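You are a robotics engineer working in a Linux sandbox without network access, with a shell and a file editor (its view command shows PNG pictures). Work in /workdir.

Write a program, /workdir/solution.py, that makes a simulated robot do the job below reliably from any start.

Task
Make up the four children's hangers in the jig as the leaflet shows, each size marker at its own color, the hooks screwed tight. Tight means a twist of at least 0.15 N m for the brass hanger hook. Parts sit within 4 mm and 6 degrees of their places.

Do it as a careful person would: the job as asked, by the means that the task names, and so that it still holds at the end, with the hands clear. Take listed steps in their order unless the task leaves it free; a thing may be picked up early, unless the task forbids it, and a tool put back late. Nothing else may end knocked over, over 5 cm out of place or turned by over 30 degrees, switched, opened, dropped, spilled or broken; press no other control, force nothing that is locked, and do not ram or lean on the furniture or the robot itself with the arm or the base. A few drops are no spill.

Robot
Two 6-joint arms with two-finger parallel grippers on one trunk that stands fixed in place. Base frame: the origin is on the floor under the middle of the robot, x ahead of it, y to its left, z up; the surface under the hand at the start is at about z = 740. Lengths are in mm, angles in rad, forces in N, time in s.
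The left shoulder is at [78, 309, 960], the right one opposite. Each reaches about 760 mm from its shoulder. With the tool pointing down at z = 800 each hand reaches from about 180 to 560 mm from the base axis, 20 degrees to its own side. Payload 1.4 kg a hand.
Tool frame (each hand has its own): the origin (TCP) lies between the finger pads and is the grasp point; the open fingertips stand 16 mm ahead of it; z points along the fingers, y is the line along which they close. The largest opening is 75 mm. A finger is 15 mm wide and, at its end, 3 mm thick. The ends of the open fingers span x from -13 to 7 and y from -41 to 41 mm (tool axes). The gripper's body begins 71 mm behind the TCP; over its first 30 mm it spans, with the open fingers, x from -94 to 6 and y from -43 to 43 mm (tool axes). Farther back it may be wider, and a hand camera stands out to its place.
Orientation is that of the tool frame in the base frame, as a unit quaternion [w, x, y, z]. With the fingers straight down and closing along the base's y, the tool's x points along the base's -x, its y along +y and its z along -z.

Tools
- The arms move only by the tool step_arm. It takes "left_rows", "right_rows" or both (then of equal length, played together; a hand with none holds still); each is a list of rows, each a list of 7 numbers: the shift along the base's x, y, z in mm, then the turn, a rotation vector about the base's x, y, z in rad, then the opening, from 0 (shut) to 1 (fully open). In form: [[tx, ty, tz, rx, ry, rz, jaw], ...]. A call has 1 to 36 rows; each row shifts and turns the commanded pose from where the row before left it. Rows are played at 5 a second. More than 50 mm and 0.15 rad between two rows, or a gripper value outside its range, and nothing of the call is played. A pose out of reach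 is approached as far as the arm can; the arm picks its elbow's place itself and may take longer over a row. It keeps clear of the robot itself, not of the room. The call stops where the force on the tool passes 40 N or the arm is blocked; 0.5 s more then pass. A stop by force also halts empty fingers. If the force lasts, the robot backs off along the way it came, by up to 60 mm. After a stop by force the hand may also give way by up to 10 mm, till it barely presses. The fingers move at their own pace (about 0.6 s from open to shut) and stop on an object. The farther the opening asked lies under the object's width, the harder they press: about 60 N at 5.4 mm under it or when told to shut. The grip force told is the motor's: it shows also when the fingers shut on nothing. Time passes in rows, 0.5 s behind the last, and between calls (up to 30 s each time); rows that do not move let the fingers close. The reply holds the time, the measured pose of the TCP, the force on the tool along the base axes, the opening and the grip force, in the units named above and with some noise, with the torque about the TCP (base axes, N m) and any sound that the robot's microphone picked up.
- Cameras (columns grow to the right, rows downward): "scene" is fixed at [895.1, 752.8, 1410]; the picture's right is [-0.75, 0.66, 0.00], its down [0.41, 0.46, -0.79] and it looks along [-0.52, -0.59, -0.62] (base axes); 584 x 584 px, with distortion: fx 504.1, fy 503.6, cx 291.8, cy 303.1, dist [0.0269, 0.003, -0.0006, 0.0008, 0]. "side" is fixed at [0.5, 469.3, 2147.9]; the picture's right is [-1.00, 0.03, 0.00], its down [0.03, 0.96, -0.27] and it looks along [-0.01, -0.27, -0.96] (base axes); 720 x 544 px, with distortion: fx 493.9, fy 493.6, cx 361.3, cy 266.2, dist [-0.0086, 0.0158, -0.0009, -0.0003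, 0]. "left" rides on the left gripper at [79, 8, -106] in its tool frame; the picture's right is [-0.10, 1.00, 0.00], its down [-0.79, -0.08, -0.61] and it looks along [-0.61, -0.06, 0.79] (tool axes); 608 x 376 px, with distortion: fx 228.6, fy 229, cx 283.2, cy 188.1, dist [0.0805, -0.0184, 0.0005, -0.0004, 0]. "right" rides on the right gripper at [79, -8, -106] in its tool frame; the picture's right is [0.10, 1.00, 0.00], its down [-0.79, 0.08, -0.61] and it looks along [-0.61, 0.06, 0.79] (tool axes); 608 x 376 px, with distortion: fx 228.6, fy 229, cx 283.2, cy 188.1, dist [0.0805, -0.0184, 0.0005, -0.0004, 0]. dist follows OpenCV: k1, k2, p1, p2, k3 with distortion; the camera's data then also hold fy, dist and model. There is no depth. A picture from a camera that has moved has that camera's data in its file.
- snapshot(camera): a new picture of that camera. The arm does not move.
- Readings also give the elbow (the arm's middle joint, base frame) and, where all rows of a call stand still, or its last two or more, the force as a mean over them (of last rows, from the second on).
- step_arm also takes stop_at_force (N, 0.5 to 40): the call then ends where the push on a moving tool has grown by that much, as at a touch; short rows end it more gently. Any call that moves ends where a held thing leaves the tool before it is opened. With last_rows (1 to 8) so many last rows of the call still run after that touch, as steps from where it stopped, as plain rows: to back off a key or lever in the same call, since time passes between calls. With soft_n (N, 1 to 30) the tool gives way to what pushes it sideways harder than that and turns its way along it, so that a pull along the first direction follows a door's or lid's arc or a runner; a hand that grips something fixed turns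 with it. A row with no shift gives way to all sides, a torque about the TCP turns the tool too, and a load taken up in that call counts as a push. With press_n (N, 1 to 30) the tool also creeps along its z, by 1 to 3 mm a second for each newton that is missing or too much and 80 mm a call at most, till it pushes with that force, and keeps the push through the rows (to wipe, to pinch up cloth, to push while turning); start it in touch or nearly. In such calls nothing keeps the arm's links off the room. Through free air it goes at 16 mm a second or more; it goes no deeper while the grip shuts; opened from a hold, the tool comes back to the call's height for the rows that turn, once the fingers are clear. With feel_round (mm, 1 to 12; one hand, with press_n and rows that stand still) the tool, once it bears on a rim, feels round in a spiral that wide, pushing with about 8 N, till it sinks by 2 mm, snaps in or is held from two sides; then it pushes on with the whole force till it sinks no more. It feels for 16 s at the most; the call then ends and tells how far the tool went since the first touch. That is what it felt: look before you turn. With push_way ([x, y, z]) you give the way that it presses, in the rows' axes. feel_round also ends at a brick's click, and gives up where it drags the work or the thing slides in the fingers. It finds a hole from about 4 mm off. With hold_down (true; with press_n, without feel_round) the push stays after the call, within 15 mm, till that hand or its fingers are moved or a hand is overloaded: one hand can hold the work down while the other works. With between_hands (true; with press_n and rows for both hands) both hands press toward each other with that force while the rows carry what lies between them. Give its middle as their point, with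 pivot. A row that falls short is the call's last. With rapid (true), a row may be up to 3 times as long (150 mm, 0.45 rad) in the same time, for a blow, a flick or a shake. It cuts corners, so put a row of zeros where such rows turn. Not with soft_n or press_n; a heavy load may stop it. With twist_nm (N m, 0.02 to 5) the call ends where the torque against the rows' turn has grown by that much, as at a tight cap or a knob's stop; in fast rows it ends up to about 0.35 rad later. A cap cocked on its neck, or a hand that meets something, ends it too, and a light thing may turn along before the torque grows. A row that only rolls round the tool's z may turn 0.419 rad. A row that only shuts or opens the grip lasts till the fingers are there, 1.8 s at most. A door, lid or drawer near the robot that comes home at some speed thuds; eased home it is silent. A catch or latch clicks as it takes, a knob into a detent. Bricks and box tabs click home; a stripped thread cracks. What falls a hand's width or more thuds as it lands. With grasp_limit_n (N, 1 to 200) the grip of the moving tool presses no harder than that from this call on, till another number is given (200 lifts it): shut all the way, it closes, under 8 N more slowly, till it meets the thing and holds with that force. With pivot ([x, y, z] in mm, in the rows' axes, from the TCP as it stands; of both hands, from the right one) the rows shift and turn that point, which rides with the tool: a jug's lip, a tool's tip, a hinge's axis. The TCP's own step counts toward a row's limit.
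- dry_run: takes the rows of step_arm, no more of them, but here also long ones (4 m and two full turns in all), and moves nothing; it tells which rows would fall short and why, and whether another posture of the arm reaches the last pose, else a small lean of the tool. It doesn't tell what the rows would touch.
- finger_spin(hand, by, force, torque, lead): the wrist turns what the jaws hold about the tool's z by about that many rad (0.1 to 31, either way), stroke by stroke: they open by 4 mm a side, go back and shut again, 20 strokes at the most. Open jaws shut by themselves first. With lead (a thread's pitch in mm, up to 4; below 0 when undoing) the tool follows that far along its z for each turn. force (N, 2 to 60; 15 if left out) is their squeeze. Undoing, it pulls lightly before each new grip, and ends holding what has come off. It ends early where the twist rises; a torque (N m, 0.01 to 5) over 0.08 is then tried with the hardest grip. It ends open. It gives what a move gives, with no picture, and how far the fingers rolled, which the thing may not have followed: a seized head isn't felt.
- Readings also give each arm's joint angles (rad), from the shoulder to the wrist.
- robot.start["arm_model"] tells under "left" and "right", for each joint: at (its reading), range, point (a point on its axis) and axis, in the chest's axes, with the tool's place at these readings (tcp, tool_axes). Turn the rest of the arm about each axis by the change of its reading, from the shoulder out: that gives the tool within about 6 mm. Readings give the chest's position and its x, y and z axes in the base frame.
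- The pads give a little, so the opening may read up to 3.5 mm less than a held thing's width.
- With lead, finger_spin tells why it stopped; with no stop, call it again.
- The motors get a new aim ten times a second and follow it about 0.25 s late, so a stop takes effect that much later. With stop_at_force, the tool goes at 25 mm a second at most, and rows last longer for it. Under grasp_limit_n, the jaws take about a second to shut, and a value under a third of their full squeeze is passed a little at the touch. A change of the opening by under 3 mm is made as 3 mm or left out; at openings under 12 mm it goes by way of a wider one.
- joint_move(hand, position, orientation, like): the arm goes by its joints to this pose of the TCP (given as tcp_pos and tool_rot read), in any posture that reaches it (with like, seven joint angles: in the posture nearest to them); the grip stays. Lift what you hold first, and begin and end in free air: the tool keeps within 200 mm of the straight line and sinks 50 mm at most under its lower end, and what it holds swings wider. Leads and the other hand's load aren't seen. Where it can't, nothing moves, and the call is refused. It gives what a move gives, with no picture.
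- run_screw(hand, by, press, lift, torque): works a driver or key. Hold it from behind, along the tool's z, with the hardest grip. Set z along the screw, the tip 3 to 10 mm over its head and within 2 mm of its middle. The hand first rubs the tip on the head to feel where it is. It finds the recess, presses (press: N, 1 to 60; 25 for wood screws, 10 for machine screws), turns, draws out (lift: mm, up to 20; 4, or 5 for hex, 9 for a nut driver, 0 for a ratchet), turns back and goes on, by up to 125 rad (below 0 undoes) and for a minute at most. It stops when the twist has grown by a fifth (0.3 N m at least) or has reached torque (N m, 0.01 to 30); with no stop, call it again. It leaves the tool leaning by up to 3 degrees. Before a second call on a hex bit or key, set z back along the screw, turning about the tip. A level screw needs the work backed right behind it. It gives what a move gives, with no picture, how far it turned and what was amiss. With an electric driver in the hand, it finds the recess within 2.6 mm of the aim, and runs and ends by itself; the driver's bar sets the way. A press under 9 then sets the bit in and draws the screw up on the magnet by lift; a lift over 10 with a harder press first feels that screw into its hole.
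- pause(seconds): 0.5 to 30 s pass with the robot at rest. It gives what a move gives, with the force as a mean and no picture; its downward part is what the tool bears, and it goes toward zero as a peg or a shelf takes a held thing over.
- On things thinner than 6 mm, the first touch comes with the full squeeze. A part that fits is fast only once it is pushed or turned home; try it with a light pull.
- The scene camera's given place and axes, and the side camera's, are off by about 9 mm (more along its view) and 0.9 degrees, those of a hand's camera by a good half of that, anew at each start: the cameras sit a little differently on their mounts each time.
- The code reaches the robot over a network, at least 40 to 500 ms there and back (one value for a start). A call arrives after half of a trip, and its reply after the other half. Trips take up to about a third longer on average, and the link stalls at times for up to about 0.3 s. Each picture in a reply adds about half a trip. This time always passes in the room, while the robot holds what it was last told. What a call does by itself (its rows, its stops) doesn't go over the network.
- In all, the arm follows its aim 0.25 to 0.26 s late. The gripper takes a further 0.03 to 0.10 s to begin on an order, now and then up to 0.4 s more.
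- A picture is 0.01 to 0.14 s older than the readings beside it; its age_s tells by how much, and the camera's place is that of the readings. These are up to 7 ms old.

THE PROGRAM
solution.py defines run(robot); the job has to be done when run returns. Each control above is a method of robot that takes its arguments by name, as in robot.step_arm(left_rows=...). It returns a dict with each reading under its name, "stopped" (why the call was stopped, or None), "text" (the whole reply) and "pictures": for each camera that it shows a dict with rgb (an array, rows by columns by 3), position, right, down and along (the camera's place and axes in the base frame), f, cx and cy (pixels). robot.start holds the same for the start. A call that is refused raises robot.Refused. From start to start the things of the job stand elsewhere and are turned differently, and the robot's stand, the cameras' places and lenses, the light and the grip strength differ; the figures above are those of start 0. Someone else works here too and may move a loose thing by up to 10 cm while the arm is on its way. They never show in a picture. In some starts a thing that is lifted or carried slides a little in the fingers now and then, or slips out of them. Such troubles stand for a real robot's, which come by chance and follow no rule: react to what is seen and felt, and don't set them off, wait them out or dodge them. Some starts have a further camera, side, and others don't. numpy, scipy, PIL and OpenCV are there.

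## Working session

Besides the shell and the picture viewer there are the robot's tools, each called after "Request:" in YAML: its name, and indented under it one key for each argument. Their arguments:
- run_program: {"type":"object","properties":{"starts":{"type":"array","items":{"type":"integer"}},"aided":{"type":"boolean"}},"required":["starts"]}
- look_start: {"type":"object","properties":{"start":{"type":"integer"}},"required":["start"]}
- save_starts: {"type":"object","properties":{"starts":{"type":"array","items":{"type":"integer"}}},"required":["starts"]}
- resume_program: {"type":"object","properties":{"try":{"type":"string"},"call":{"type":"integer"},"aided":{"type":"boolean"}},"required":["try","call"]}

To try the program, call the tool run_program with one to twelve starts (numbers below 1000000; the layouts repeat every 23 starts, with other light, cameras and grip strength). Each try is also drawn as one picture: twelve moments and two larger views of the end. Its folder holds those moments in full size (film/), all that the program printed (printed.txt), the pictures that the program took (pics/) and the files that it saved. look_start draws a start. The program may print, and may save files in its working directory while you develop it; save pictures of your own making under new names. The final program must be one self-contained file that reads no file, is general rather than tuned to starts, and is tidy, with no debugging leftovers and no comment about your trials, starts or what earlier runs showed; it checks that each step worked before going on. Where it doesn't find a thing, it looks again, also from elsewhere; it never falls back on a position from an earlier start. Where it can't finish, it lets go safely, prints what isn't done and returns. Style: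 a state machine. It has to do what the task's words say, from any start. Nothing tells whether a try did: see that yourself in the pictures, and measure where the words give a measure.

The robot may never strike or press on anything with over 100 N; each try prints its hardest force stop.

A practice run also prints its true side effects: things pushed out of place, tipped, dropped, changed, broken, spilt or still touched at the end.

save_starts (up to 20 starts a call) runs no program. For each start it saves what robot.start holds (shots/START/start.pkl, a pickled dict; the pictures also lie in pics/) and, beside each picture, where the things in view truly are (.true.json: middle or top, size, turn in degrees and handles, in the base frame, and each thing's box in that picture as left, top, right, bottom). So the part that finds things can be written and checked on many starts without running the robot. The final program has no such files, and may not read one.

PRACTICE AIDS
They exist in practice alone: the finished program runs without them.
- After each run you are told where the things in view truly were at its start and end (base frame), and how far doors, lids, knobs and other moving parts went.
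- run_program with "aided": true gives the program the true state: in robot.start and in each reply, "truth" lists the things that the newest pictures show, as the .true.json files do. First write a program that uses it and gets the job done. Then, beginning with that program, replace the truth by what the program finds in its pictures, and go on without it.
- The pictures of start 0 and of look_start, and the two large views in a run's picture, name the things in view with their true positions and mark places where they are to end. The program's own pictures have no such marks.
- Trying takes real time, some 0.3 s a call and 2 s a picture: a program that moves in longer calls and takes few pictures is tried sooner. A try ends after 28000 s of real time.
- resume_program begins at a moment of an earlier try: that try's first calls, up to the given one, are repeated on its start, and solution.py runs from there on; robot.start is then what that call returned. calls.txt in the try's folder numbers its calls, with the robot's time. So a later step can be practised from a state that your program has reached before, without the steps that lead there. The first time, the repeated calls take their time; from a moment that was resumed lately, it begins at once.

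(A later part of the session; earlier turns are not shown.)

```bash
cd /workdir && cat src/f_arm.py src/g_world.py
```

```text
# ======================================================================================
# Moving an arm
# ======================================================================================

class Setback(Exception):
    """A step did not work out; the state machine looks again and takes it up anew."""


class Arm:
    """One arm. Poses given to it are true poses in the room; it corrects for the arm's errors."""

    def __init__(self, robot, hand, world):
        self.robot, self.hand, self.world, self.rig = robot, hand, world, world.rig
        self.note(robot.start)
        self.command, self.jaw = self.read, self.opening
        self.held, self.hold, self.width = None, np.eye(4), 0.0
        self.margin = 0.12
        world.arms[hand] = self

    def note(self, reply):
        w, x, y, z = reply[self.hand + "_tool_rot"]
        self.read = pose(reply[self.hand + "_tcp_pos"], Rotation.from_quat([x, y, z, w]).as_matrix())
        self.force = np.array(reply[self.hand + "_ft_force"], float)
        self.moment = np.array(reply[self.hand + "_moment"], float)
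        self.opening = float(reply[self.hand + "_opening"])
        self.joints = np.delete(reply[self.hand + "_joint angles"], 2)

    @property
    def tool(self):
        return self.rig.true_tool(self.hand, self.read)

    @property
    def aim(self):
        """The true pose that the arm is told to take; against a touch it lies beyond the tool."""
        return self.rig.true_tool(self.hand, self.command)

    def room(self, tool):
        """How far the joints are from their ends, both as they read and as they truly stand."""
        if meets_robot(tool):
            return -1.0
        return min(joint_room(self.rig.read_joints(self.hand, tool)), joint_room(backward(self.hand, tool)))

    def solids(self, tool=None, opening=None):
        tool = self.tool if tool is None else tool
        solids = hand_solids(self.hand, tool, self.opening if opening is None else opening)
        return solids + ([(self.held.shape, tool @ self.hold)] if self.held else [])

    def as_read(self, tool):
        joints = self.rig.read_joints(self.hand, tool)
        if joint_room(joints) < 0:
            raise Setback("a pose is out of reach")
        return forward(self.hand, joints)[0]

    def send(self, goals, jaws=None, **options):
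        """Play one row for each goal (a pose as the arm reads it). Tells whether the call was stopped."""
        jaws = [self.jaw] * len(goals) if jaws is None else jaws
        for first in range(0, len(goals), 36):
            rows, before = [], self.command
            for goal, jaw in zip(goals[first:first + 36], jaws[first:first + 36]):
                step = np.r_[goal[:3, 3] - before[:3, 3], turn_vector(goal[:3, :3] @ before[:3, :3].T)]
                rows.append([*map(float, step.round(5)), float(np.clip(jaw / WIDEST, 0, 1))])
                before, self.jaw = goal, jaw
            reply = self.robot.step_arm(**{self.hand + "_rows": rows}, **options)
            self.command = before
            for arm in self.world.arms.values():
                arm.note(reply)
            stop = reply["stopped"] or ("fell short" if "as far as the arm can" in reply["text"] else None)
            if stop:
                trace("  stopped", self.hand, stop)
                self.command = self.read
            for arm in self.world.arms.values():
                arm.check_load(stop or "")
            if stop:
                return stop
        return None

    def check_load(self, stop):
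        gone = "(%s hand): the held thing left" % self.hand in stop or self.opening < self.width - max(1.6, 0.2 * self.width)
        if self.held and self.jaw == 0 and gone:
            part, self.held = self.held, None
            self.world.lose(part, self.tool[:3, 3])
            raise Setback("the %s slipped out of the fingers" % part.kind)

    def follow(self, waypoints, pace=30.0, spin=0.13, rest=0, **options):
        """Go straight from one pose (as read) to the next."""
        goals = [self.command]
        for point in waypoints:
            start, (length, angle) = goals[-1], apart(goals[-1], point)
            count = max(1, math.ceil(max(length / pace, angle / spin) - 1e-6))
            goals += [blend(start, point, (k + 1) / count) for k in range(count)]
        return self.send(goals[1:] + goals[-1:] * rest, **options)

    def line(self, tool, pace=15.0, **options):
        """Go straight to a pose."""
        start, (length, angle) = self.aim, apart(self.aim, tool)
        count = max(1, int(max(length / 40, angle / 0.25)))
        return self.follow([self.as_read(blend(start, tool, (k + 1) / count)) for k in range(count)], pace, **options)

    def push(self, shift, pace=5.0, **options):
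        """Shift the aim, keeping whatever pressure there is."""
        return self.follow([shifted(self.command, shift)], pace, **options)

    def spin(self, point, angle, feed=0.0, **options):
        """Turn about the upright through a point, rising by feed."""
        start, count = self.aim, math.ceil(abs(angle) / 0.14)
        shares = np.arange(1, count + 1) / count
        return self.send([self.as_read(shifted(turned_about(start, point, turn(EZ * angle * s)), EZ * feed * s)) for s in shares], **options)

    def settle(self, tool, tolerance=0.5, tries=4):
        """In free air, correct until the readings say that the tool is there."""
        goal = self.as_read(tool)
        for _ in range(tries):
            length, angle = apart(self.read, goal)
            if length < tolerance and angle < 0.6 * DEG * max(1.0, tolerance):
                break
            turned = goal[:3, :3] @ self.read[:3, :3].T @ self.command[:3, :3]
            self.follow([pose(self.command[:3, 3] + goal[:3, 3] - self.read[:3, 3], turned)], 10.0, rest=1)
            self.command = goal

    def jaws(self, opening):
        if abs(opening - self.jaw) > 0.5:
            self.send([self.command] * 3, [opening] * 3)

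    def shut(self, force):
        self.send([self.command] * 5, [0.0] * 5, grasp_limit_n=force)

    def take(self, part, hold):
        self.held, self.hold, self.width = part, hold, self.opening

    def twist(self):
        """The torque against a clockwise turn about the upright through the fingers."""
        return float(self.moment[2])

    def look(self):
        data = self.robot.snapshot(camera=self.hand)["pictures"][self.hand]
        return View(data, self.hand, self.opening, self.held and (self.held.shape, self.hold))

    def observe(self):
        """A picture that is aligned with the fixtures."""
        view = self.look()
        self.world.learn(view)
        return view

    def clearance(self, tool, obstacles, opening=None, enough=15.0):
        solids = self.solids(tool, opening)
        return gap(solids, obstacles, min(enough, self.world.headroom(solids)))

    def sweep(self, a, b):
        """Joint angles on the way from one posture to another."""
        count = max(1, math.ceil(np.abs(b - a).max() / 0.07))
        return [a + (b - a) * (k + 1) / count for k in range(count)]

    def raised(self, tool, height):
        """A posture above this pose, drawn in toward the arm's base as far as reach demands."""
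        inward = unit((arm_base(self.hand) - tool[:3, 3]) * (1, 1, 0))
        for back in range(0, 260, 10):
            above = shifted(tool, EZ * height + inward * back)
            if self.room(above) > self.margin:
                return self.rig.read_joints(self.hand, above)
        return None

    def detours(self, here, tool):
        """Lists of postures to go by: none, then higher and higher ones, then such as come in from the side."""
        yield []
        floor = max(here[2, 3], tool[2, 3])
        for aside, height in itertools.product((None,) + tuple(range(8)), (0, 30, 60, 100, 140, 190)):
            shift = np.zeros(3) if aside is None else 75 * level(self.bearing(tool[:3, 3]) + math.pi + aside * 135 * DEG)
            stops = [self.raised(p, floor + height - p[2, 3]) for p in (here, shifted(tool, shift))]
            yield stops if aside is None else stops + [self.raised(shifted(tool, shift), 5)]
            if aside is not None:
                yield [self.raised(shifted(here, shift), 5), self.raised(shifted(here, shift), floor + height - here[2, 3]),
                       self.raised(tool, floor + height - tool[2, 3])]

    def route(self, tool):
        """Postures that lead to the pose with room to spare; None if there is no way."""
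        obstacles = self.world.obstacles(self)
        start, end = backward(self.hand, self.command), self.rig.read_joints(self.hand, tool)
        start = self.joints if start is None else start
        if joint_room(end) < 0:
            return None
        here = self.aim
        ends = [(at, min(room - 1, 0.7 * room)) for at in (here, tool) for room in [self.clearance(at, obstacles)]]

        def free(joints, ample):
            at = forward(self.hand, joints + self.rig.joint_errors(self.hand, joints))[0]
            wanted = min([ample] + [room + 0.15 * apart(at, place)[0] for place, room in ends])
            return (meets_robot(here) or not meets_robot(at)) and self.clearance(at, obstacles, enough=max(wanted, 1.0)) >= wanted

        for ample in (12.0, 4.0):
            for stops in self.detours(here, tool):
                if all(stop is not None for stop in stops):
                    stops = [start] + stops + [end]
                    way = [joints for a, b in zip(stops, stops[1:]) for joints in self.sweep(a, b)]
                    if all(free(joints, ample) for joints in way[::3] + way[1::3] + way[2::3]):
                        return way
        return None

    def travel(self, tool):
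        """Go to a pose through free air."""
        way = self.route(tool)
        if way is None:
            raise Setback("no free way for the %s hand" % self.hand)
        poses = [forward(self.hand, joints)[0] for joints in way]
        if self.follow(poses, 40.0, rest=1):
            raise Setback("the %s hand was stopped on its way" % self.hand)
        if apart(self.read, self.command)[0] > 4:
            self.settle(tool, 2.0)

    def park(self):
        home = pose((230, 100 + 380 * SIDE[self.hand], 1000), tool_axes(0))
        if apart(self.aim, home)[0] > 20:
            self.travel(home)

    def make_way(self, point):
        """Have the other arm leave the place where this one is to work."""
        for other in self.world.arms.values():
            if other is not self and SIDE[other.hand] * (other.tool[1, 3] - point[1]) < 330:
                other.park()

    def facing(self, target, distance, yaw, pitch=0.0, roll=0.0):
        """The pose from which the camera has the target in the free middle of its picture."""
        axes = tool_axes(yaw, pitch, roll)
        sight = unit((-0.38, -0.06 * SIDE[self.hand], 0.92))
        return pose(target - axes @ (sight * distance + MOUNT[self.hand][:3, 3]), axes)

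    def bearing(self, point):
        return heading(point - arm_base(self.hand))

    def vantage(self, target, distance, yaw, pitch=0.0, roll=0.0):
        """A free pose near the one asked for from which the camera faces the target, or None."""
        obstacles = self.world.obstacles(self)
        options = itertools.product((0, -20, 20, 45, 70, 100), (0, 6, 12, 18, 26, 34), (0, 15, 30, 50))
        for farther, lean, back in sorted(options, key=lambda o: abs(o[0]) / 20 + o[1] / 6 + o[2] / 10):
            outward = self.bearing(target)
            heads = yaw - np.clip(wrap(yaw - outward), -back * DEG, back * DEG)
            tool = self.facing(target, distance + farther, heads, pitch, roll)
            tool = turned_about(tool, target, turn(-level(outward + math.pi / 2) * lean * DEG))
            if self.room(tool) > self.margin and self.clearance(tool, obstacles) > 12:
                return tool
        return None


# ======================================================================================
# What is known of the work place
# ======================================================================================

class Part:
    """A thing of the job. Its pose is kept against a fixture, so that it moves with what is learnt of that."""

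    def __init__(self, kind, rig, anchor, frame, grade):
        self.kind, self.shape, self.rig = kind, SHAPES[kind], rig
        self.grade, self.slot, self.trials = grade, None, 0
        self.done = self.tight = False
        self.put(frame, anchor)

    def put(self, frame, anchor=None):
        self.anchor = anchor or self.anchor
        self.local = inverse(self.rig.pose_of(self.anchor)) @ frame

    @property
    def pose(self):
        return self.rig.pose_of(self.anchor) @ self.local

    @property
    def at(self):
        return apply(self.pose, self.shape.middle)

    @property
    def solid(self):
        return self.shape, self.pose


class World:
    def __init__(self):
        self.rig = Rig()
        self.arms, self.white = {}, {}
        self.parts, self.patches = [], []
        self.keep_out = [(Shape([box(150, 900, -700, 900, 0, 125, None, 60)]), pose(EZ * TABLE))]
        self.edge, self.last_loss = None, None

    def fixture(self, name):
        return self.rig.pose_of(name)

    def add(self, kind, anchor, frame, grade=0.0):
        self.parts.append(Part(kind, self.rig, anchor, frame, grade))
        return self.parts[-1]

    def standing(self):
        """The parts that no hand holds."""
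        held = [arm.held for arm in self.arms.values()]
        return [part for part in self.parts if part not in held]

    def loose(self, kind=None):
        return [part for part in self.standing() if part.slot is None and kind in (None, part.kind)]

    def stack(self, slot):
        """The parts of one hanger, from the body up."""
        return sorted([part for part in self.standing() if part.slot == slot], key=lambda part: part.at[2])

    def lose(self, part, near):
        self.parts = [other for other in self.parts if other is not part]
        self.last_loss = near

    def footprint(self, name, spacing=10.0):
        low, high = SHAPES[name].low, SHAPES[name].high
        return apply(self.fixture(name), Marks.rectangle(low[0], high[0], low[1], high[1], 0, "any", spacing).at)

    def mark_bounds(self, views):
        """The table's near edge, and a bound on the right beyond which a wall may stand."""
        rims = np.vstack([self.footprint(name) for name in ("rack", "mat")])
        self.edge = table_edge(views, rims[:, 0].min())
        wall = min([-390, rims[:, 1].min() - 60] + [part.at[1] - 75 for part in self.parts])
        self.keep_out = [(Shape([box(150, 900, wall - 100, wall, 0, 600, None, 200)]), pose(EZ * TABLE))]

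    def solids(self, but=()):
        solids = [(PEGS_ALONE if name == "mat" else SHAPES[name], self.fixture(name)) for name in self.rig.fixtures if name not in but]
        return solids + [part.solid for part in self.standing() if part not in but]

    def obstacles(self, arm, but=()):
        others = [solid for other in self.arms.values() if other is not arm and other not in but for solid in other.solids()]
        return self.keep_out + self.solids(but) + others

    def screens(self, rig, values):
        """The hanger bodies, which hide much of the fixtures; until they are found, they are taken to be in the rack."""
        bodies = [rig.pose_of(part.anchor, values) @ part.local for part in self.standing() if part.kind == "body"]
        if not self.parts and "rack" in rig.fixtures:
            bodies = [rig.pose_of("rack", values) @ pose((0, y, PLATE)) for y in RACK_SLOTS]
        return [(SHAPES["body"], frame) for frame in bodies]

    def learn(self, view):
        self.rig.learn(view, list(self.rig.fixtures), self.screens)

    def ground(self, points, rim=0.0):
        """The height of the table, or of a fixture's plate, under points; plates count as wider by `rim`."""
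        heights = np.full(np.shape(points)[:-1], TABLE)
        for name in self.rig.fixtures:
            over = (np.abs(apply(inverse(self.fixture(name)), points)[..., :2]) < SHAPES[name].high[:2] + rim).all(-1)
            heights = np.where(over, TABLE + (JIG_PLATE if name == "jig" else PLATE), heights)
        return heights

    def headroom(self, solids, rim=1.5):
        """How high above the ground the lowest of these solids is."""
        points = np.vstack([apply(frame, shape.points) for shape, frame in solids])
        points = points[points[:, 2] < points[:, 2].min() + JIG_PLATE]
        return float((points[:, 2] - self.ground(points, rim)).min())

    def likeness(self, view, kind):
        """For each pixel, from 0 to 1, how much its colour is that of this kind of part."""
        chroma = view.chroma - self.white[view.hand]
        shares, misses = [], []
        for ground in GROUND_HUES:
            way, rest = np.float32(HUES[kind]) - ground, chroma - ground
            shares.append(rest @ way / (way @ way))
            misses.append(np.abs(rest @ unit((way[1], -way[0]))))
        share = np.minimum(*shares)
        return np.float32(np.clip((share - 0.3) / 0.35, 0, 1) * np.clip((0.12 + 0.13 * share - np.minimum(*misses)) / 0.1, 0, 1))


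# ======================================================================================
# Finding the fixtures
# ======================================================================================

def ground_map(view, image, z, xs, ys):
    """An image of the view laid out on a level at height z, and where the view shows that level."""
    points = np.stack(np.broadcast_arrays(xs[:, None], ys[None, :], float(z)), -1)
    pixels, shown = view.locate(points)
    return view.sample(image, pixels), shown


def table_hue(views):
    """The colour cast of a camera, read from the bare table."""
    hues = []
    for view in views:
        image = np.dstack([view.chroma, view.smooth.mean(2)])
        values, shown = ground_map(view, image, TABLE, np.arange(330, 640, 6), np.arange(-400, 750, 6))
        values = values[shown]
        hues.append(values[values[:, 2] > np.median(values[:, 2]), :2])
    return np.median(np.vstack(hues), 0)


def table_edge(views, farthest):
    """The x at which the table begins: where the floor gives way to it, at the latest under the fixtures."""
    xs, ys = np.arange(140, farthest + 9, 3.0), np.arange(-150, 520, 10.0)
    rises, counts = 0.0, 0.5
    for view in views:
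        bright, shown = ground_map(view, np.log(view.smooth.mean(2) + 8), TABLE, xs, ys)
        shown = shown[6:] & shown[:-6]
        rises, counts = rises + np.clip(bright[6:] - bright[:-6], -0.2, 0.8) * shown, counts + shown
    merit = (rises / counts).mean(1)
    return xs[3:-3][merit > 0.85 * merit.max()].max() if merit.max() > 0.2 else farthest


def scan_plate(view, name, count):
    """Likely places (merit, x, y, yaw) of a fixture's plate in a picture."""
    step, shape = 4.0, SHAPES[name]
    xs, ys = np.arange(80, 880, step), np.arange(-560, 860, step)
    colours, shown = ground_map(view, np.log(view.smooth + 8), TABLE + PLATE, xs, ys)
    green = cv2.blur(colours @ np.float32([-0.5, 1, -0.5]), (3, 3))
    dark = -cv2.blur(colours.mean(2), (3, 3))
    layers = np.stack([green / 0.12, dark / 0.6] if name != "jig" else [dark / 0.6, (dark - 5 * green) / 0.6])
    rim = Marks.rectangle(shape.low[0], shape.high[0], shape.low[1], shape.high[1], 0, "any", 24)
    edge, found = 48, []
    size = len(xs) - 2 * edge, len(ys) - 2 * edge
    for yaw in np.arange(0, 180, 5) * DEG:
        merit = np.zeros(size, np.float32)
        for at, out in zip(rim.at, rim.out):
            probes = [np.round((turn(EZ * yaw) @ (at + out * k))[:2] / step).astype(int) + edge for k in (-10, 10)]
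            inner, outer = (np.s_[..., i:i + size[0], j:j + size[1]] for i, j in probes)
            merit += np.clip((layers[inner] - layers[outer]).min(0), -0.3, 1) * (shown[inner] & shown[outer])
        i, j = np.unravel_index(merit.argmax(), size)
        found.append((merit[i, j] / len(rim), xs[i + edge], ys[j + edge], wrap(yaw, math.pi)))
    best = []
    for place in sorted(found, reverse=True):
        if all(math.dist(place[1:3], other[1:3]) > 40 or abs(wrap(place[3] - other[3], math.pi)) > 15 * DEG for other in best):
            best.append(place)
    return best[:count]


def find_fixture(world, name, views, within):
    """Try the likeliest places of a fixture on these views and keep the one that agrees best."""
    shape = PLAIN_JIG if name == "jig" else SHAPES[name]
    places = [(place, view) for view in views for place in scan_plate(view, name, 3) if within[0] < place[2] < within[1]]
    best, tried = (0.0, None, None), []
    for (_, x, y, yaw), source in sorted(places, key=lambda pair: -pair[0][0]):
        if len(tried) >= 5 or best[0] > 0.6 or any(math.dist((x, y), t[:2]) < 25 and abs(wrap(yaw - t[2], math.pi)) < 8 * DEG for t in tried):
            continue
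        tried.append((x, y, yaw))
        trial, copies = world.rig.copy(), [copy.copy(view) for view in sorted(views, key=lambda v: v is not source)]
        trial.place(name, shape, (x, y, yaw))
        for view in copies:
            trial.learn(view, list(trial.fixtures), world.screens)
        seen = [view.seen[name] for view in copies if name in view.seen]
        merit = sum(seen) / (len(seen) + 0.3)
        if merit > best[0]:
            best = merit, trial.values[trial.fixtures[name]], source
    if best[0] < 0.35:
        return False
    world.rig.place(name, shape, best[1])
    for view in sorted(views, key=lambda v: v is not best[2]):
        world.learn(view)
    return True


def read_patches(world, views):
    """Find the jig's strip, and which colour lies at each slot. Tells whether that is plain to see."""
    spots = np.array([[[(k * (x + dx), k * -57, JIG_PLATE) for dx in range(-20, 21, 8)] for x in SLOTS] for k in (1, -1)])
    votes = np.zeros((2, 4, 4))
    for view in views:
        pixels, shown = view.locate(apply(world.fixture("jig"), spots.reshape(8, -1, 3)))
        for k, colour in enumerate(COLOURS):
            votes[..., k] += (view.sample(world.likeness(view, colour), pixels) * shown).mean(1).reshape(2, 4)
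    readings = [(votes[side, range(4), order], side, order) for side in (0, 1) for order in itertools.permutations(range(4))]
    support, side, order = max(readings, key=lambda reading: reading[0].sum())
    if support.min() < 0.5:
        return False
    world.patches = [COLOURS[k] for k in order]
    world.rig.place("jig", SHAPES["jig"], world.rig.values[world.rig.fixtures["jig"]] + (0, 0, side * math.pi))
    return True
```

```bash
cd /workdir && cat src/h_parts.py src/i_grips.py
```

```text
# ======================================================================================
# Finding and measuring parts
# ======================================================================================

PLAUSIBLE, SURE = 0.42, 0.62
BLUR = 0.25  # so many pixels all edges may seem to lie too far out or in
ANY_POSE = np.array([5, 5, 5, 12 * DEG, 12 * DEG, 12 * DEG])
SAME_LEVEL = np.array([5, 5, 0.3, 0.5 * DEG, 0.5 * DEG, 6 * DEG])


def fit(shape, frame, views, spread, screens=(), spans=(3, 2.5, 2, 2), axes=np.eye(3)):
    """Lay a shape on the edges in the views; spread is how far it may shift and turn along these axes.

    Gives its pose and the share of its edges that agree, which is None where too little of it shows."""
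    total, spread, judged = np.zeros(7), np.r_[spread, BLUR], []
    for span in spans:
        centre = apply(frame, shape.middle)
        basis, sureness, pull, judged = twists_at(centre, axes), np.diag(spread ** -2.0), -total / spread ** 2, []
        for view in views:
            marks = view.visible(shape, frame, screens)
            if len(marks) >= 8:
                errors, slopes, weights = view.match(marks, span)
                errors, slopes = errors + total[6], np.c_[twist_slopes(marks, slopes) @ basis, np.ones(len(marks))]
                sureness += slopes.T * weights @ slopes / 0.7 ** 2
                pull -= slopes.T * weights @ errors / 0.7 ** 2
                judged.append((errors, weights))
        step = np.linalg.solve(sureness, pull)
        total += step
        frame = shifted(turned_about(frame, centre, turn(axes @ step[3:6])), axes @ step[:3])
    return frame, agreement(*np.hstack(judged)) if judged else None


class Hunt:
    """A search by colour and edges for one kind of part in some views."""

    def __init__(self, world, kind, views, but=()):
        self.world, self.kind, self.shape, self.screens = world, kind, SHAPES[kind], world.solids(but)
        self.maps = {view: world.likeness(view, kind) for view in views}
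        self.open = {view: ~view.blind for view in views}
        self.random = np.random.default_rng(0)
        self.rule_out(STRIP, world.fixture("jig"))
        for part in world.standing():
            if part not in but and math.dist(HUES[part.kind], HUES[kind]) < 0.45:
                self.rule_out(*part.solid)

    def rule_out(self, shape, frame):
        for view, free in self.open.items():
            free &= ~view.cover(shape, inverse(view.camera) @ frame, 1)

    def nearest_views(self, point):
        """Up to four views that show the point from near by, and from different sides where there is a choice."""
        around = point + 12 * np.vstack([np.eye(3), -np.eye(3)])
        rest, chosen = [view for view in self.maps if view.locate(around)[1].mean() > 0.6], []
        while rest and len(chosen) < 4:
            chosen.append(min(rest, key=lambda v: norm(v.eye - point) + sum(max(0, 90 - norm(v.eye - c.eye)) for c in chosen)))
            rest.remove(chosen[-1])
        return chosen

    def merit(self, views, positions, rotations, blur):
        """For each trial pose, how much of the shape falls on its colour."""
        points = positions[:, None] + (self.shape.core - self.shape.middle) @ rotations.transpose(0, 2, 1)
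        hits, count = 0.0, 0.0
        for view in views:
            pixels, shown = view.locate(points)
            image = np.dstack([cv2.GaussianBlur(self.maps[view] * self.open[view], (0, 0), blur), np.float32(self.open[view])])
            values = view.sample(image, pixels) * shown[..., None]
            hits, count = hits + values[..., 0].sum(1), count + values[..., 1].sum(1)
        return hits / np.maximum(count, 0.7 * len(self.shape.core) * len(views))

    def climb(self, views, positions, rotations):
        """The best pose to be reached from these trials, and its merit."""
        shift, swing = 4.0, 10 * DEG
        for blur in (2.0, 1.6, 1.2, 0.9, 0.7):
            best = np.argsort(-self.merit(views, positions, rotations, blur))[:12]
            picks = np.r_[best, self.random.choice(best, 350)]
            steps = self.random.normal(size=(len(picks), 6)) * (np.arange(len(picks)) >= len(best))[:, None]
            positions = positions[picks] + steps[:, :3] * shift
            rotations = Rotation.from_rotvec(steps[:, 3:] * swing).as_matrix() @ rotations[picks]
            shift, swing = 0.6 * shift, 0.65 * swing
        merit = self.merit(views, positions, rotations, 0.5)
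        return pose(positions[merit.argmax()], rotations[merit.argmax()]) @ pose(-self.shape.middle), merit.max()

    def trials(self, view, pixels, tilt, count=1500):
        """Poses with about this tilt in which the part might rest and show at these pixels."""
        random = self.random
        angles = np.c_[random.uniform(0, 2 * math.pi, count), random.normal(tilt, 6 * DEG, count), random.normal(0, 8 * DEG, count)]
        rotations = Rotation.from_euler("ZXZ", angles).as_matrix()
        core = (self.shape.core - self.shape.middle) @ rotations.transpose(0, 2, 1)
        raised = np.where(random.random(count) < 0.85, random.uniform(1, 12, count), random.uniform(12, 70, count))
        spot = core[np.arange(count), random.integers(core.shape[1], size=count)] * (0.5 if self.kind in DISCS else 1.0)
        heights = TABLE + raised + spot[:, 2] - core[..., 2].min(1)
        return view.on_level(pixels[random.integers(len(pixels), size=count)], heights) - spot, rotations

    def blobs(self):
        """Patches of the colour over the table that nothing known explains, the likeliest first."""
        found, usual = [], LOOKS_AS_LARGE_AS[self.kind]
        for view, likeness in self.maps.items():
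            count, labels, stats, centres = cv2.connectedComponentsWithStats(np.uint8((likeness > 0.4) & self.open[view]))
            for label, place in zip(range(1, count), view.on_level(centres, TABLE + 12)[1:]):
                sight = place - view.eye
                area = stats[label, cv2.CC_STAT_AREA] * (sight @ view.camera[:3, 2]) ** 3 / norm(sight) / view.focal.prod()
                if 200 < place[0] < 850 and -480 < place[1] < 800 and norm(sight) < 560 and 0.2 * usual < area < 6 * usual:
                    rank = abs(math.log(area / usual)) + norm(sight) / 200 - likeness[labels == label].mean()
                    found.append((rank, view, place, np.argwhere(labels == label)[:, ::-1]))
        return [blob[1:] for blob in sorted(found, key=lambda blob: blob[0])]

    def judge(self, views, frame, spans=(3, 2.5, 2, 2)):
        """A grade from 0 to 1 for how well edges and colours bear a pose out, and the fitted pose."""
        frame, agreed = fit(self.shape, frame, views, ANY_POSE if len(views) > 1 else SAME_LEVEL, self.screens, spans)
        merit = self.merit(views, apply(frame, self.shape.middle)[None], frame[None, :3, :3], 0.5)[0]
        solids = [(self.shape, frame)]
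        rests = self.world.headroom(solids, -5.0) > -5 and (self.world.headroom(solids, 5.0) < 7 or gap(solids, self.screens, 5.0) < 5)
        return rests * (agreed or 0.0) * min(1.0, 0.2 + merit / 0.7), frame

    def measure(self, frame):
        """The best grade and pose near this one; a disc is tried at other tilts too."""
        centre = apply(frame, self.shape.middle)
        views = self.nearest_views(centre)
        if not views:
            return 0.0, frame
        results = [self.judge(views, frame)]
        if self.kind in DISCS and len(views) > 1 and (results[0][0] < 0.8 or tilt_of(frame) > 5 * DEG):
            tilts = (22,) if self.kind == "ring" else (30, 60, 90)
            axes = [np.eye(3)] + [turn(level(k * math.pi / 3) * t * DEG) for t in tilts for k in range(3 if t == 90 else 6)]
            rough = [self.judge(views[:3], pose(centre, rotation), (3, 2)) for rotation in axes]
            results += [self.judge(views, start) for _, start in [rough[0]] + sorted(rough[1:], key=lambda r: -r[0])[:2]]
        return max(results, key=lambda result: result[0] + 0.03 * abs(result[1][2, 2]) * (self.kind in DISCS))

    def find(self, wanted):
        """Grades and poses of up to so many parts that are not yet known."""
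        found, failed = [], []
        for view, place, pixels in self.blobs():
            while sum(grade > SURE for grade, _ in found) < wanted and len(failed) < 6 + 3 * wanted:
                pixels = pixels[self.open[view][pixels[:, 1], pixels[:, 0]]]
                if len(pixels) < 14 or sum(norm(place - other) < 25 for other in failed) > 1:
                    break
                views = [view] + [other for other in self.nearest_views(place) if other is not view][:3]
                tilts = (0,) if self.kind in DISCS else (0, math.pi / 2, -math.pi / 2)
                climbs = [self.climb(views, *self.trials(view, pixels, tilt)) for tilt in tilts]
                enough = max(0.25, 0.75 * max(merit for _, merit in climbs))
                grade, frame = max([(0.0, None)] + [self.measure(frame) for frame, merit in climbs if merit > enough], key=lambda r: r[0])
                if grade < PLAUSIBLE:
                    failed.append(place)
                    break
                found.append((grade, frame))
                self.rule_out(self.shape, frame)
        return sorted(found, key=lambda result: -result[0])[:wanted]


def at_rest(world, kind, frame):
    """A pose with what is known of how things rest: a body or a disc that is nearly square on the ground is so."""
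    if kind == "body" and tilt_of(frame) < 6 * DEG and abs(frame[2, 3] - world.ground(frame[:3, 3])) < 5:
        return shifted(frame, EZ * (world.ground(frame[:3, 3]) - frame[2, 3]))
    if kind not in DISCS:
        return frame
    if frame[2, 2] < 0:
        frame = frame @ pose(rotation=turn(EX * math.pi))
    height = world.ground(frame[:3, 3]) + SHAPES[kind].high[2]
    if tilt_of(frame) < 9 * DEG and abs(frame[2, 3] - height) < 3.5:
        return pose((*frame[:2, 3], height))
    return frame


def take_stock(world, views, kinds=tuple(COUNTS), near=None):
    """Measure the loose parts in these views (near a point) anew, drop those that are gone, and seek missing ones of these kinds."""
    for kind, total in COUNTS.items():
        for part in world.loose(kind):
            showing = [view for view in views if view.shows_well(*part.solid)]
            if showing and (near is None or norm(part.at - near) < 90):
                part.grade, frame = Hunt(world, kind, showing, [part]).measure(part.pose)
                trace("  stock", kind, round(part.grade, 2), part.at, apply(frame, part.shape.middle) - part.at, round(tilt_of(frame) / DEG))
                if part.grade < PLAUSIBLE:
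                    world.lose(part, part.at)
                else:
                    part.put(at_rest(world, kind, frame))
        own = [part for part in world.parts if part.kind == kind]
        missing = total - sum(part.grade > SURE or kind not in kinds for part in own)
        for grade, frame in Hunt(world, kind, views).find(missing) if missing > 0 and views else []:
            own.append(world.add(kind, "rack" if kind == "body" else "mat", at_rest(world, kind, frame), grade))
            trace("  found", kind, round(grade, 2), own[-1].at, round(tilt_of(own[-1].pose) / DEG))
        for part in sorted(own, key=lambda part: -part.grade)[total:]:
            world.parts.remove(part)


# ======================================================================================
# Ways to take hold of a part, and places to bring it to
# ======================================================================================

SQUEEZE = {"body": 50.0, "hook": 55.0, "ring": 45.0, **dict.fromkeys(COLOURS, 35.0)}
# A hook is tight after whole turns and this much more; started so far short, it ends in line with its body.
TIGHTENING = 22 * DEG
HOOK_ON_ITS_SIDE = np.array([EZ, EX, EY]).T


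class Grip:
    """The tool's pose in a part's frame, the opening to come with, and the width that the fingers will meet.

    A firm grip keeps the part as it was taken; one that is not firm is made with the fingertips on the ground."""

    def __init__(self, local, opening, width, cost, firm=True):
        self.local, self.hold = local, inverse(local)
        self.opening, self.width, self.cost, self.firm = opening, width, cost, firm


def pad_at(point, axes, depth):
    """The tool's pose with this point between its pads, so far behind the fingertips."""
    return pose(point - axes @ (-0.5, 0, FINGERTIP - depth), axes)


def way_in(tool):
    """The direction, as upright as can be, along which open fingers pass what is between them."""
    return unit(EZ - tool[2, 1] * tool[:3, 1])


def face_grips():
    """A body by its faces, below the stud."""
    for flip, pitch, aside in itertools.product((0, math.pi), (0, 8, 16, 24, 32, 38), (0, 12)):
        local = pad_at(level(flip) * -aside + EZ * (BODY_TOP - 6), tool_axes(flip, pitch * DEG), 5.5)
        yield Grip(local, 28.0, BODY_WIDTH, pitch / 8 + aside / 6)


def shoulder_grips():
    """A body that lies flat, across one shoulder."""
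    for face, side, flip, pitch in itertools.product((1, -1), (1, -1), (0, math.pi), (0, 15, 30)):
        along = unit((side, 0, -0.36))
        axes = np.array([along, np.cross(EY * face, along), EY * face]).T @ tool_axes(flip, pitch * DEG)
        yield Grip(pad_at(np.array([side * 52, 0, 34.0]), axes, 3.5), 44.0, 28.0, pitch / 10)


def rim_grips(shape):
    """A disc from above, across its rim, with the fingertips near the lower face."""
    radius, half = shape.high[0], shape.high[2]
    for yaw, pitch, raised in itertools.product(np.arange(0, 360, 15) * DEG, (0, 10, 20, 28, 35), (0, 2)):
        local = pad_at(EZ * (min(0.0, 6.0 - half) + raised), tool_axes(yaw, pitch * DEG), 3.3 + 0.02 * pitch)
        for spare in (16, 9):
            yield Grip(local, 2 * radius + spare, 2 * radius, pitch / 10 + raised + (16 - spare) / 5)


def barrel_grips(shape):
    """A disc that lies on its rim; the more the tool leans along its axis, the better it can be stood up."""
    for face, yaw, pitch in itertools.product((0, math.pi), np.arange(0, 360, 15) * DEG, (54, 62, -54, -62, 76, -76, 90)):
        local = pad_at(np.zeros(3), turn(EX * face) @ tool_axes(yaw, pitch * DEG), 5)
        yield Grip(local, 2 * shape.high[0] + 12, 2 * shape.high[0], (abs(pitch) - 54) / 5)


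def loop_grips(pitches=(8, 15, 22, 30)):
    """A hook from its far end, with the top of the loop flat between the pads."""
    for flip, pitch in itertools.product((0, math.pi), pitches):
        yield Grip(pad_at(loop_point(math.pi / 2), tool_axes(flip, pitch * DEG), 14), 26.0, WIRE, pitch / 6)


def nut_grips():
    """A hook that lies flat, by its nut."""
    for face, flip, pitch, lean in itertools.product((0, math.pi), (0, math.pi), range(-20, 41, 10), (0, -9, 9, -17, 17)):
        axes = turn(EZ * face) @ HOOK_ON_ITS_SIDE @ turn(EX * lean * DEG) @ tool_axes(flip, pitch * DEG)
        for depth, spare in itertools.product((5.5, 4, 2.7), (13, 8)):
            cost = abs(pitch) / 14 + abs(lean) / 8 + (5.5 - depth) / 2 + (13 - spare) / 5
            yield Grip(pad_at(EZ * NUT_HEIGHT / 2, axes, depth), 2 * NUT_RADIUS + spare, 2 * NUT_RADIUS, cost)


def wire_grips(frame, ground):
    """A hook that lies flat, by the wire of its loop."""
    for angle, flip, pitch in itertools.product(np.arange(-10, 220, 15) * DEG, (0, math.pi), (0, 15, 28, 36, 42)):
        point, ahead = apply(frame, [loop_point(angle), loop_point(angle + 0.1)])
        tool = pad_at(point, tool_axes(heading(ahead - point) + flip, pitch * DEG), 1)
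        tool[2, 3] += ground(point) + 0.5 - lowest(hand_solids("left", tool, 0)[:2])
        if point[2] - ground(point) < 12:
            yield Grip(inverse(frame) @ tool, 19.0, WIRE, 8 + pitch / 14 + abs(angle - 3) / 2, firm=False)


def upright(part):
    return tilt_of(part.pose) < (6 if part.kind in DISCS else 20) * DEG


def mounting_grips(kind):
    return list(face_grips() if kind == "body" else loop_grips() if kind == "hook" else rim_grips(SHAPES[kind]))


def offering_grips(kind):
    """Grips that leave a mounting grip free for the other hand."""
    return list(shoulder_grips() if kind == "body" else nut_grips() if kind == "hook" else [])


def carrying_grips(world, part):
    if part.kind in DISCS:
        return list(rim_grips(part.shape) if tilt_of(part.pose) < 50 * DEG else barrel_grips(part.shape))
    if part.kind == "hook":
        return list(loop_grips((0, 8, 15, 22, 30, 36))) + list(nut_grips()) + list(wire_grips(part.pose, world.ground))
    return offering_grips(part.kind)


def strain(arm, tool):
    """A cost for a pose that is awkward for the arm; infinite where it is out of reach."""
    joints = backward(arm.hand, tool)
    if joint_room(joints) < arm.margin or arm.room(tool) < arm.margin:
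        return np.inf
    return 0.35 * abs(joints[5]) + 0.1 / (arm.room(tool) + 0.02)


def cheapest(options, extra):
    """Of (cost, option) pairs, the option whose cost plus extra(option) is the least; None if all are infinite."""
    best = np.inf, None
    for cost, option in sorted(options, key=lambda pair: pair[0]):
        if cost >= best[0]:
            break
        best = min(best, (cost + extra(option), option), key=lambda pair: pair[0])
    return best[1]


def crowding(arm, tool, opening, obstacles, width=None, heights=(0, 12, HOVER)):
    """A cost for how little room the hand has when it comes in to this pose."""
    poses = [shifted(tool, way_in(tool) * height) for height in heights]
    fingers = [] if width is None else hand_solids(arm.hand, tool, (opening + width) / 2)[:2]
    if arm.room(poses[-1]) < arm.margin or arm.world.headroom(hand_solids(arm.hand, tool, opening) + fingers) < 0.3:
        return np.inf
    free = gap(fingers, obstacles, 5.0) + 1
    for at in poses:
        free = gap(hand_solids(arm.hand, at, opening), obstacles, free) if free > 0.5 else free
    return 0.12 * (6.0 - free) ** 2 if free > 0.5 else np.inf


def best_grip(arm, part, grips, usable=lambda grip: True):
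    """The cheapest grip that the arm can reach with room round the fingers, or None. After a miss, others get a turn."""
    obstacles, frame = arm.world.keep_out + arm.world.solids([part]), part.pose
    whims = np.random.default_rng(part.trials).random(len(grips)) * min(part.trials, 3)

    def extra(grip):
        cost = crowding(arm, frame @ grip.local, grip.opening, obstacles, grip.width)
        return cost if cost < np.inf and usable(grip) else np.inf

    downward = [(grip, whim) for grip, whim in zip(grips, whims) if frame[2, :3] @ grip.local[:3, 2] < -0.6]
    return cheapest([(grip.cost + whim + strain(arm, frame @ grip.local), grip) for grip, whim in downward], extra)


def slot_poses(world, slot):
    return [world.fixture("jig") @ flat_pose(SLOTS[slot], 0, JIG_PLATE, side * math.pi / 2) for side in (1, -1)]


def mounting_pose(arm, kind, hold, slot):
    """The tool's pose with a body seated in its slot, or another part just touching the stud; None if there is none."""
    world = arm.world
    obstacles = world.solids(world.stack(slot))
    if kind == "body":
        frames = slot_poses(world, slot)
        tips = lowest(hand_solids(arm.hand, frames[0] @ inverse(hold), BODY_WIDTH))
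        frames = [shifted(frame, EZ * np.clip(TABLE + JIG_TOP + 2.5 - tips, 0, 15)) for frame in frames]
    else:
        yaws = np.array([0, math.pi]) + TIGHTENING if kind == "hook" else np.arange(0, 360, 15) * DEG
        frames = [world.stack(slot)[0].pose @ flat_pose(0, 0, STUD_TOP - SHAPES[kind].low[2], yaw) for yaw in yaws]

    def extra(tool):
        if kind == "hook":
            poses = [turned_about(tool, apply(tool, hold[:3, 3]), turn(-EZ * angle * DEG)) for angle in (0, 25, 50)]
            return max(strain(arm, at) + crowding(arm, at, 30.0, obstacles, heights=(0, 15)) for at in poses)
        return crowding(arm, tool, 2 * SHAPES[kind].high[1] + 12, obstacles, heights=(0, 50) if kind == "body" else (-28, 0, 30))

    tools = [frame @ inverse(hold) for frame in frames]
    return cheapest([(strain(arm, tool), tool) for tool in tools], extra)


def free_spots(world, part):
    """Level places that both arms reach and where the part has room, the best first."""
    spots = np.array([(x, y, TABLE) for x in np.arange(world.edge + 45, 520, 12) for y in np.arange(-200, 200, 12)])
    radius = min(part.shape.radius, 45) + 6
    ground = world.ground(spots[:, None] + radius * np.array([level(k * math.pi / 6) for k in range(12)]))
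    spots[:, 2] = ground.max(1)
    things = np.vstack([apply(frame, shape.points) for shape, frame in world.solids([part])])
    room = cKDTree(things[things[:, 2] > world.ground(things, 1.0) + 1, :2]).query(spots[:, :2])[0] - radius
    reach = np.max([np.linalg.norm((spots - arm_base(hand))[:, :2], axis=1) for hand in HANDS], 0)
    costs = np.maximum(reach - 400, 0) / 25 + np.maximum(45 - room, 0) / 10 + np.maximum(world.edge + 90 - spots[:, 0], 0) / 25
    chosen = []
    for k in np.argsort(costs):
        if np.ptp(ground[k]) == 0 and spots[k, 2] < TABLE + JIG_PLATE and room[k] > 3 and len(chosen) < 10:
            chosen += [spots[k]] if all(norm(spots[k] - other) > 30 for other in chosen) else []
    return chosen


def resting_axes(part, hold):
    """Costs and tool axes for putting a part down: upright, nearly so that it tips upright, or as it lay."""
    axis = tool_axes(0) @ hold[:3, 2]
    righting = turn_vector(turn_between(-axis if part.kind in DISCS and axis[2] < 0 else axis, EZ))
    shortfalls = () if part.kind == "body" else (0, 10, 18, 26) if part.kind in DISCS and norm(righting) > 36 * DEG else (0,)
    options = [(short / 4, turn(righting - unit(righting) * short * DEG) @ tool_axes(0)) for short in shortfalls]
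    return options + [(20.0, part.pose[:3, :3] @ hold[:3, :3].T)]


def resting_pose(arm, part, hold, opening, spots):
    """The tool's pose for putting a part down at one of these spots, or None."""
    obstacles, options = arm.world.keep_out + arm.world.solids([part]), []
    for (rank, spot), (cost, axes), yaw in itertools.product(enumerate(spots), resting_axes(part, hold), np.arange(0, 360, 20) * DEG):
        frame = pose(rotation=turn(EZ * yaw) @ axes @ hold[:3, :3])
        centre = apply(frame, part.shape.middle)
        frame[:3, 3] = spot - (centre[0], centre[1], lowest([(part.shape, frame)]) - 0.5)
        if part.kind == "body":
            cost += 6 * abs(frame[1, 0]) + max(0.0, arm.world.edge + 120 - spot[0]) / 10
        elif 60 * DEG < tilt_of(frame) < 120 * DEG:
            cost += 3 * abs(frame[:3, 2] @ level(heading(spot - arm_base("right")) + math.pi / 2))
        tool = frame @ inverse(hold)
        options.append((cost + 0.5 * rank + strain(arm, tool), tool))

    def extra(tool):
        if gap([(part.shape, tool @ hold)], obstacles, 4.0) < (0 if part.kind == "body" else 4):
            return np.inf
        return crowding(arm, shifted(tool, EZ), opening, obstacles)

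    return cheapest(options, extra)


def rack_pose(arm):
    """The tool's pose for putting a held body back into the rack, or None."""
    world = arm.world
    frames = [world.fixture("rack") @ flat_pose(0, y, PLATE + 1, flip) for y in RACK_SLOTS for flip in (0, math.pi)]
    tools = [frame @ inverse(arm.hold) for frame in frames if gap([(SHAPES["body"], frame)], world.solids(["rack"])) > 8]
    return cheapest([(strain(arm, tool), tool) for tool in tools], lambda tool: crowding(arm, tool, 25.0, world.solids()))


def meeting(giver, taker, kind, hold, slot):
    """Where the giver holds a part out, and the grip with which the taker then takes it; None if they cannot."""
    world, random, best = giver.world, np.random.default_rng(0), (-np.inf, None)
    own = hand_solids(giver.hand, inverse(hold), 45.0)
    grips = [grip for grip in mounting_grips(kind) if grip.cost < 2.1 and gap(own, hand_solids(taker.hand, grip.local, grip.opening)) > 8]
    grips = [grip for grip in grips if mounting_pose(taker, kind, grip.hold, slot) is not None]
    for _ in range(2500 * bool(grips)):
        tool = pose(random.uniform((world.edge + 70, -70, 830), (460, 70, 960)), tool_axes(*random.uniform((-1.3, -0.8, -0.8), (2.8, 1.2, 0.8))))
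        grip = grips[random.integers(len(grips))]
        other = tool @ hold @ grip.local
        rooms = [joint_room(backward(arm.hand, at)) for arm, at in ((giver, tool), (taker, other), (taker, other @ pose(-EZ * HOVER)))]
        merit = min(0.45, *rooms) - tool[2, 3] / 700 - 0.25 * max(tool[2, 2], other[2, 2])
        if min(rooms) > 0.2 and merit > best[0]:
            solids = hand_solids(giver.hand, tool, 45.0) + hand_solids(taker.hand, other, grip.opening) + [(SHAPES[kind], tool @ hold)]
            if min(world.headroom(solids), gap(solids, world.solids(), 25.0)) >= 25:
                best = merit, (tool, grip)
    return best[1]
```

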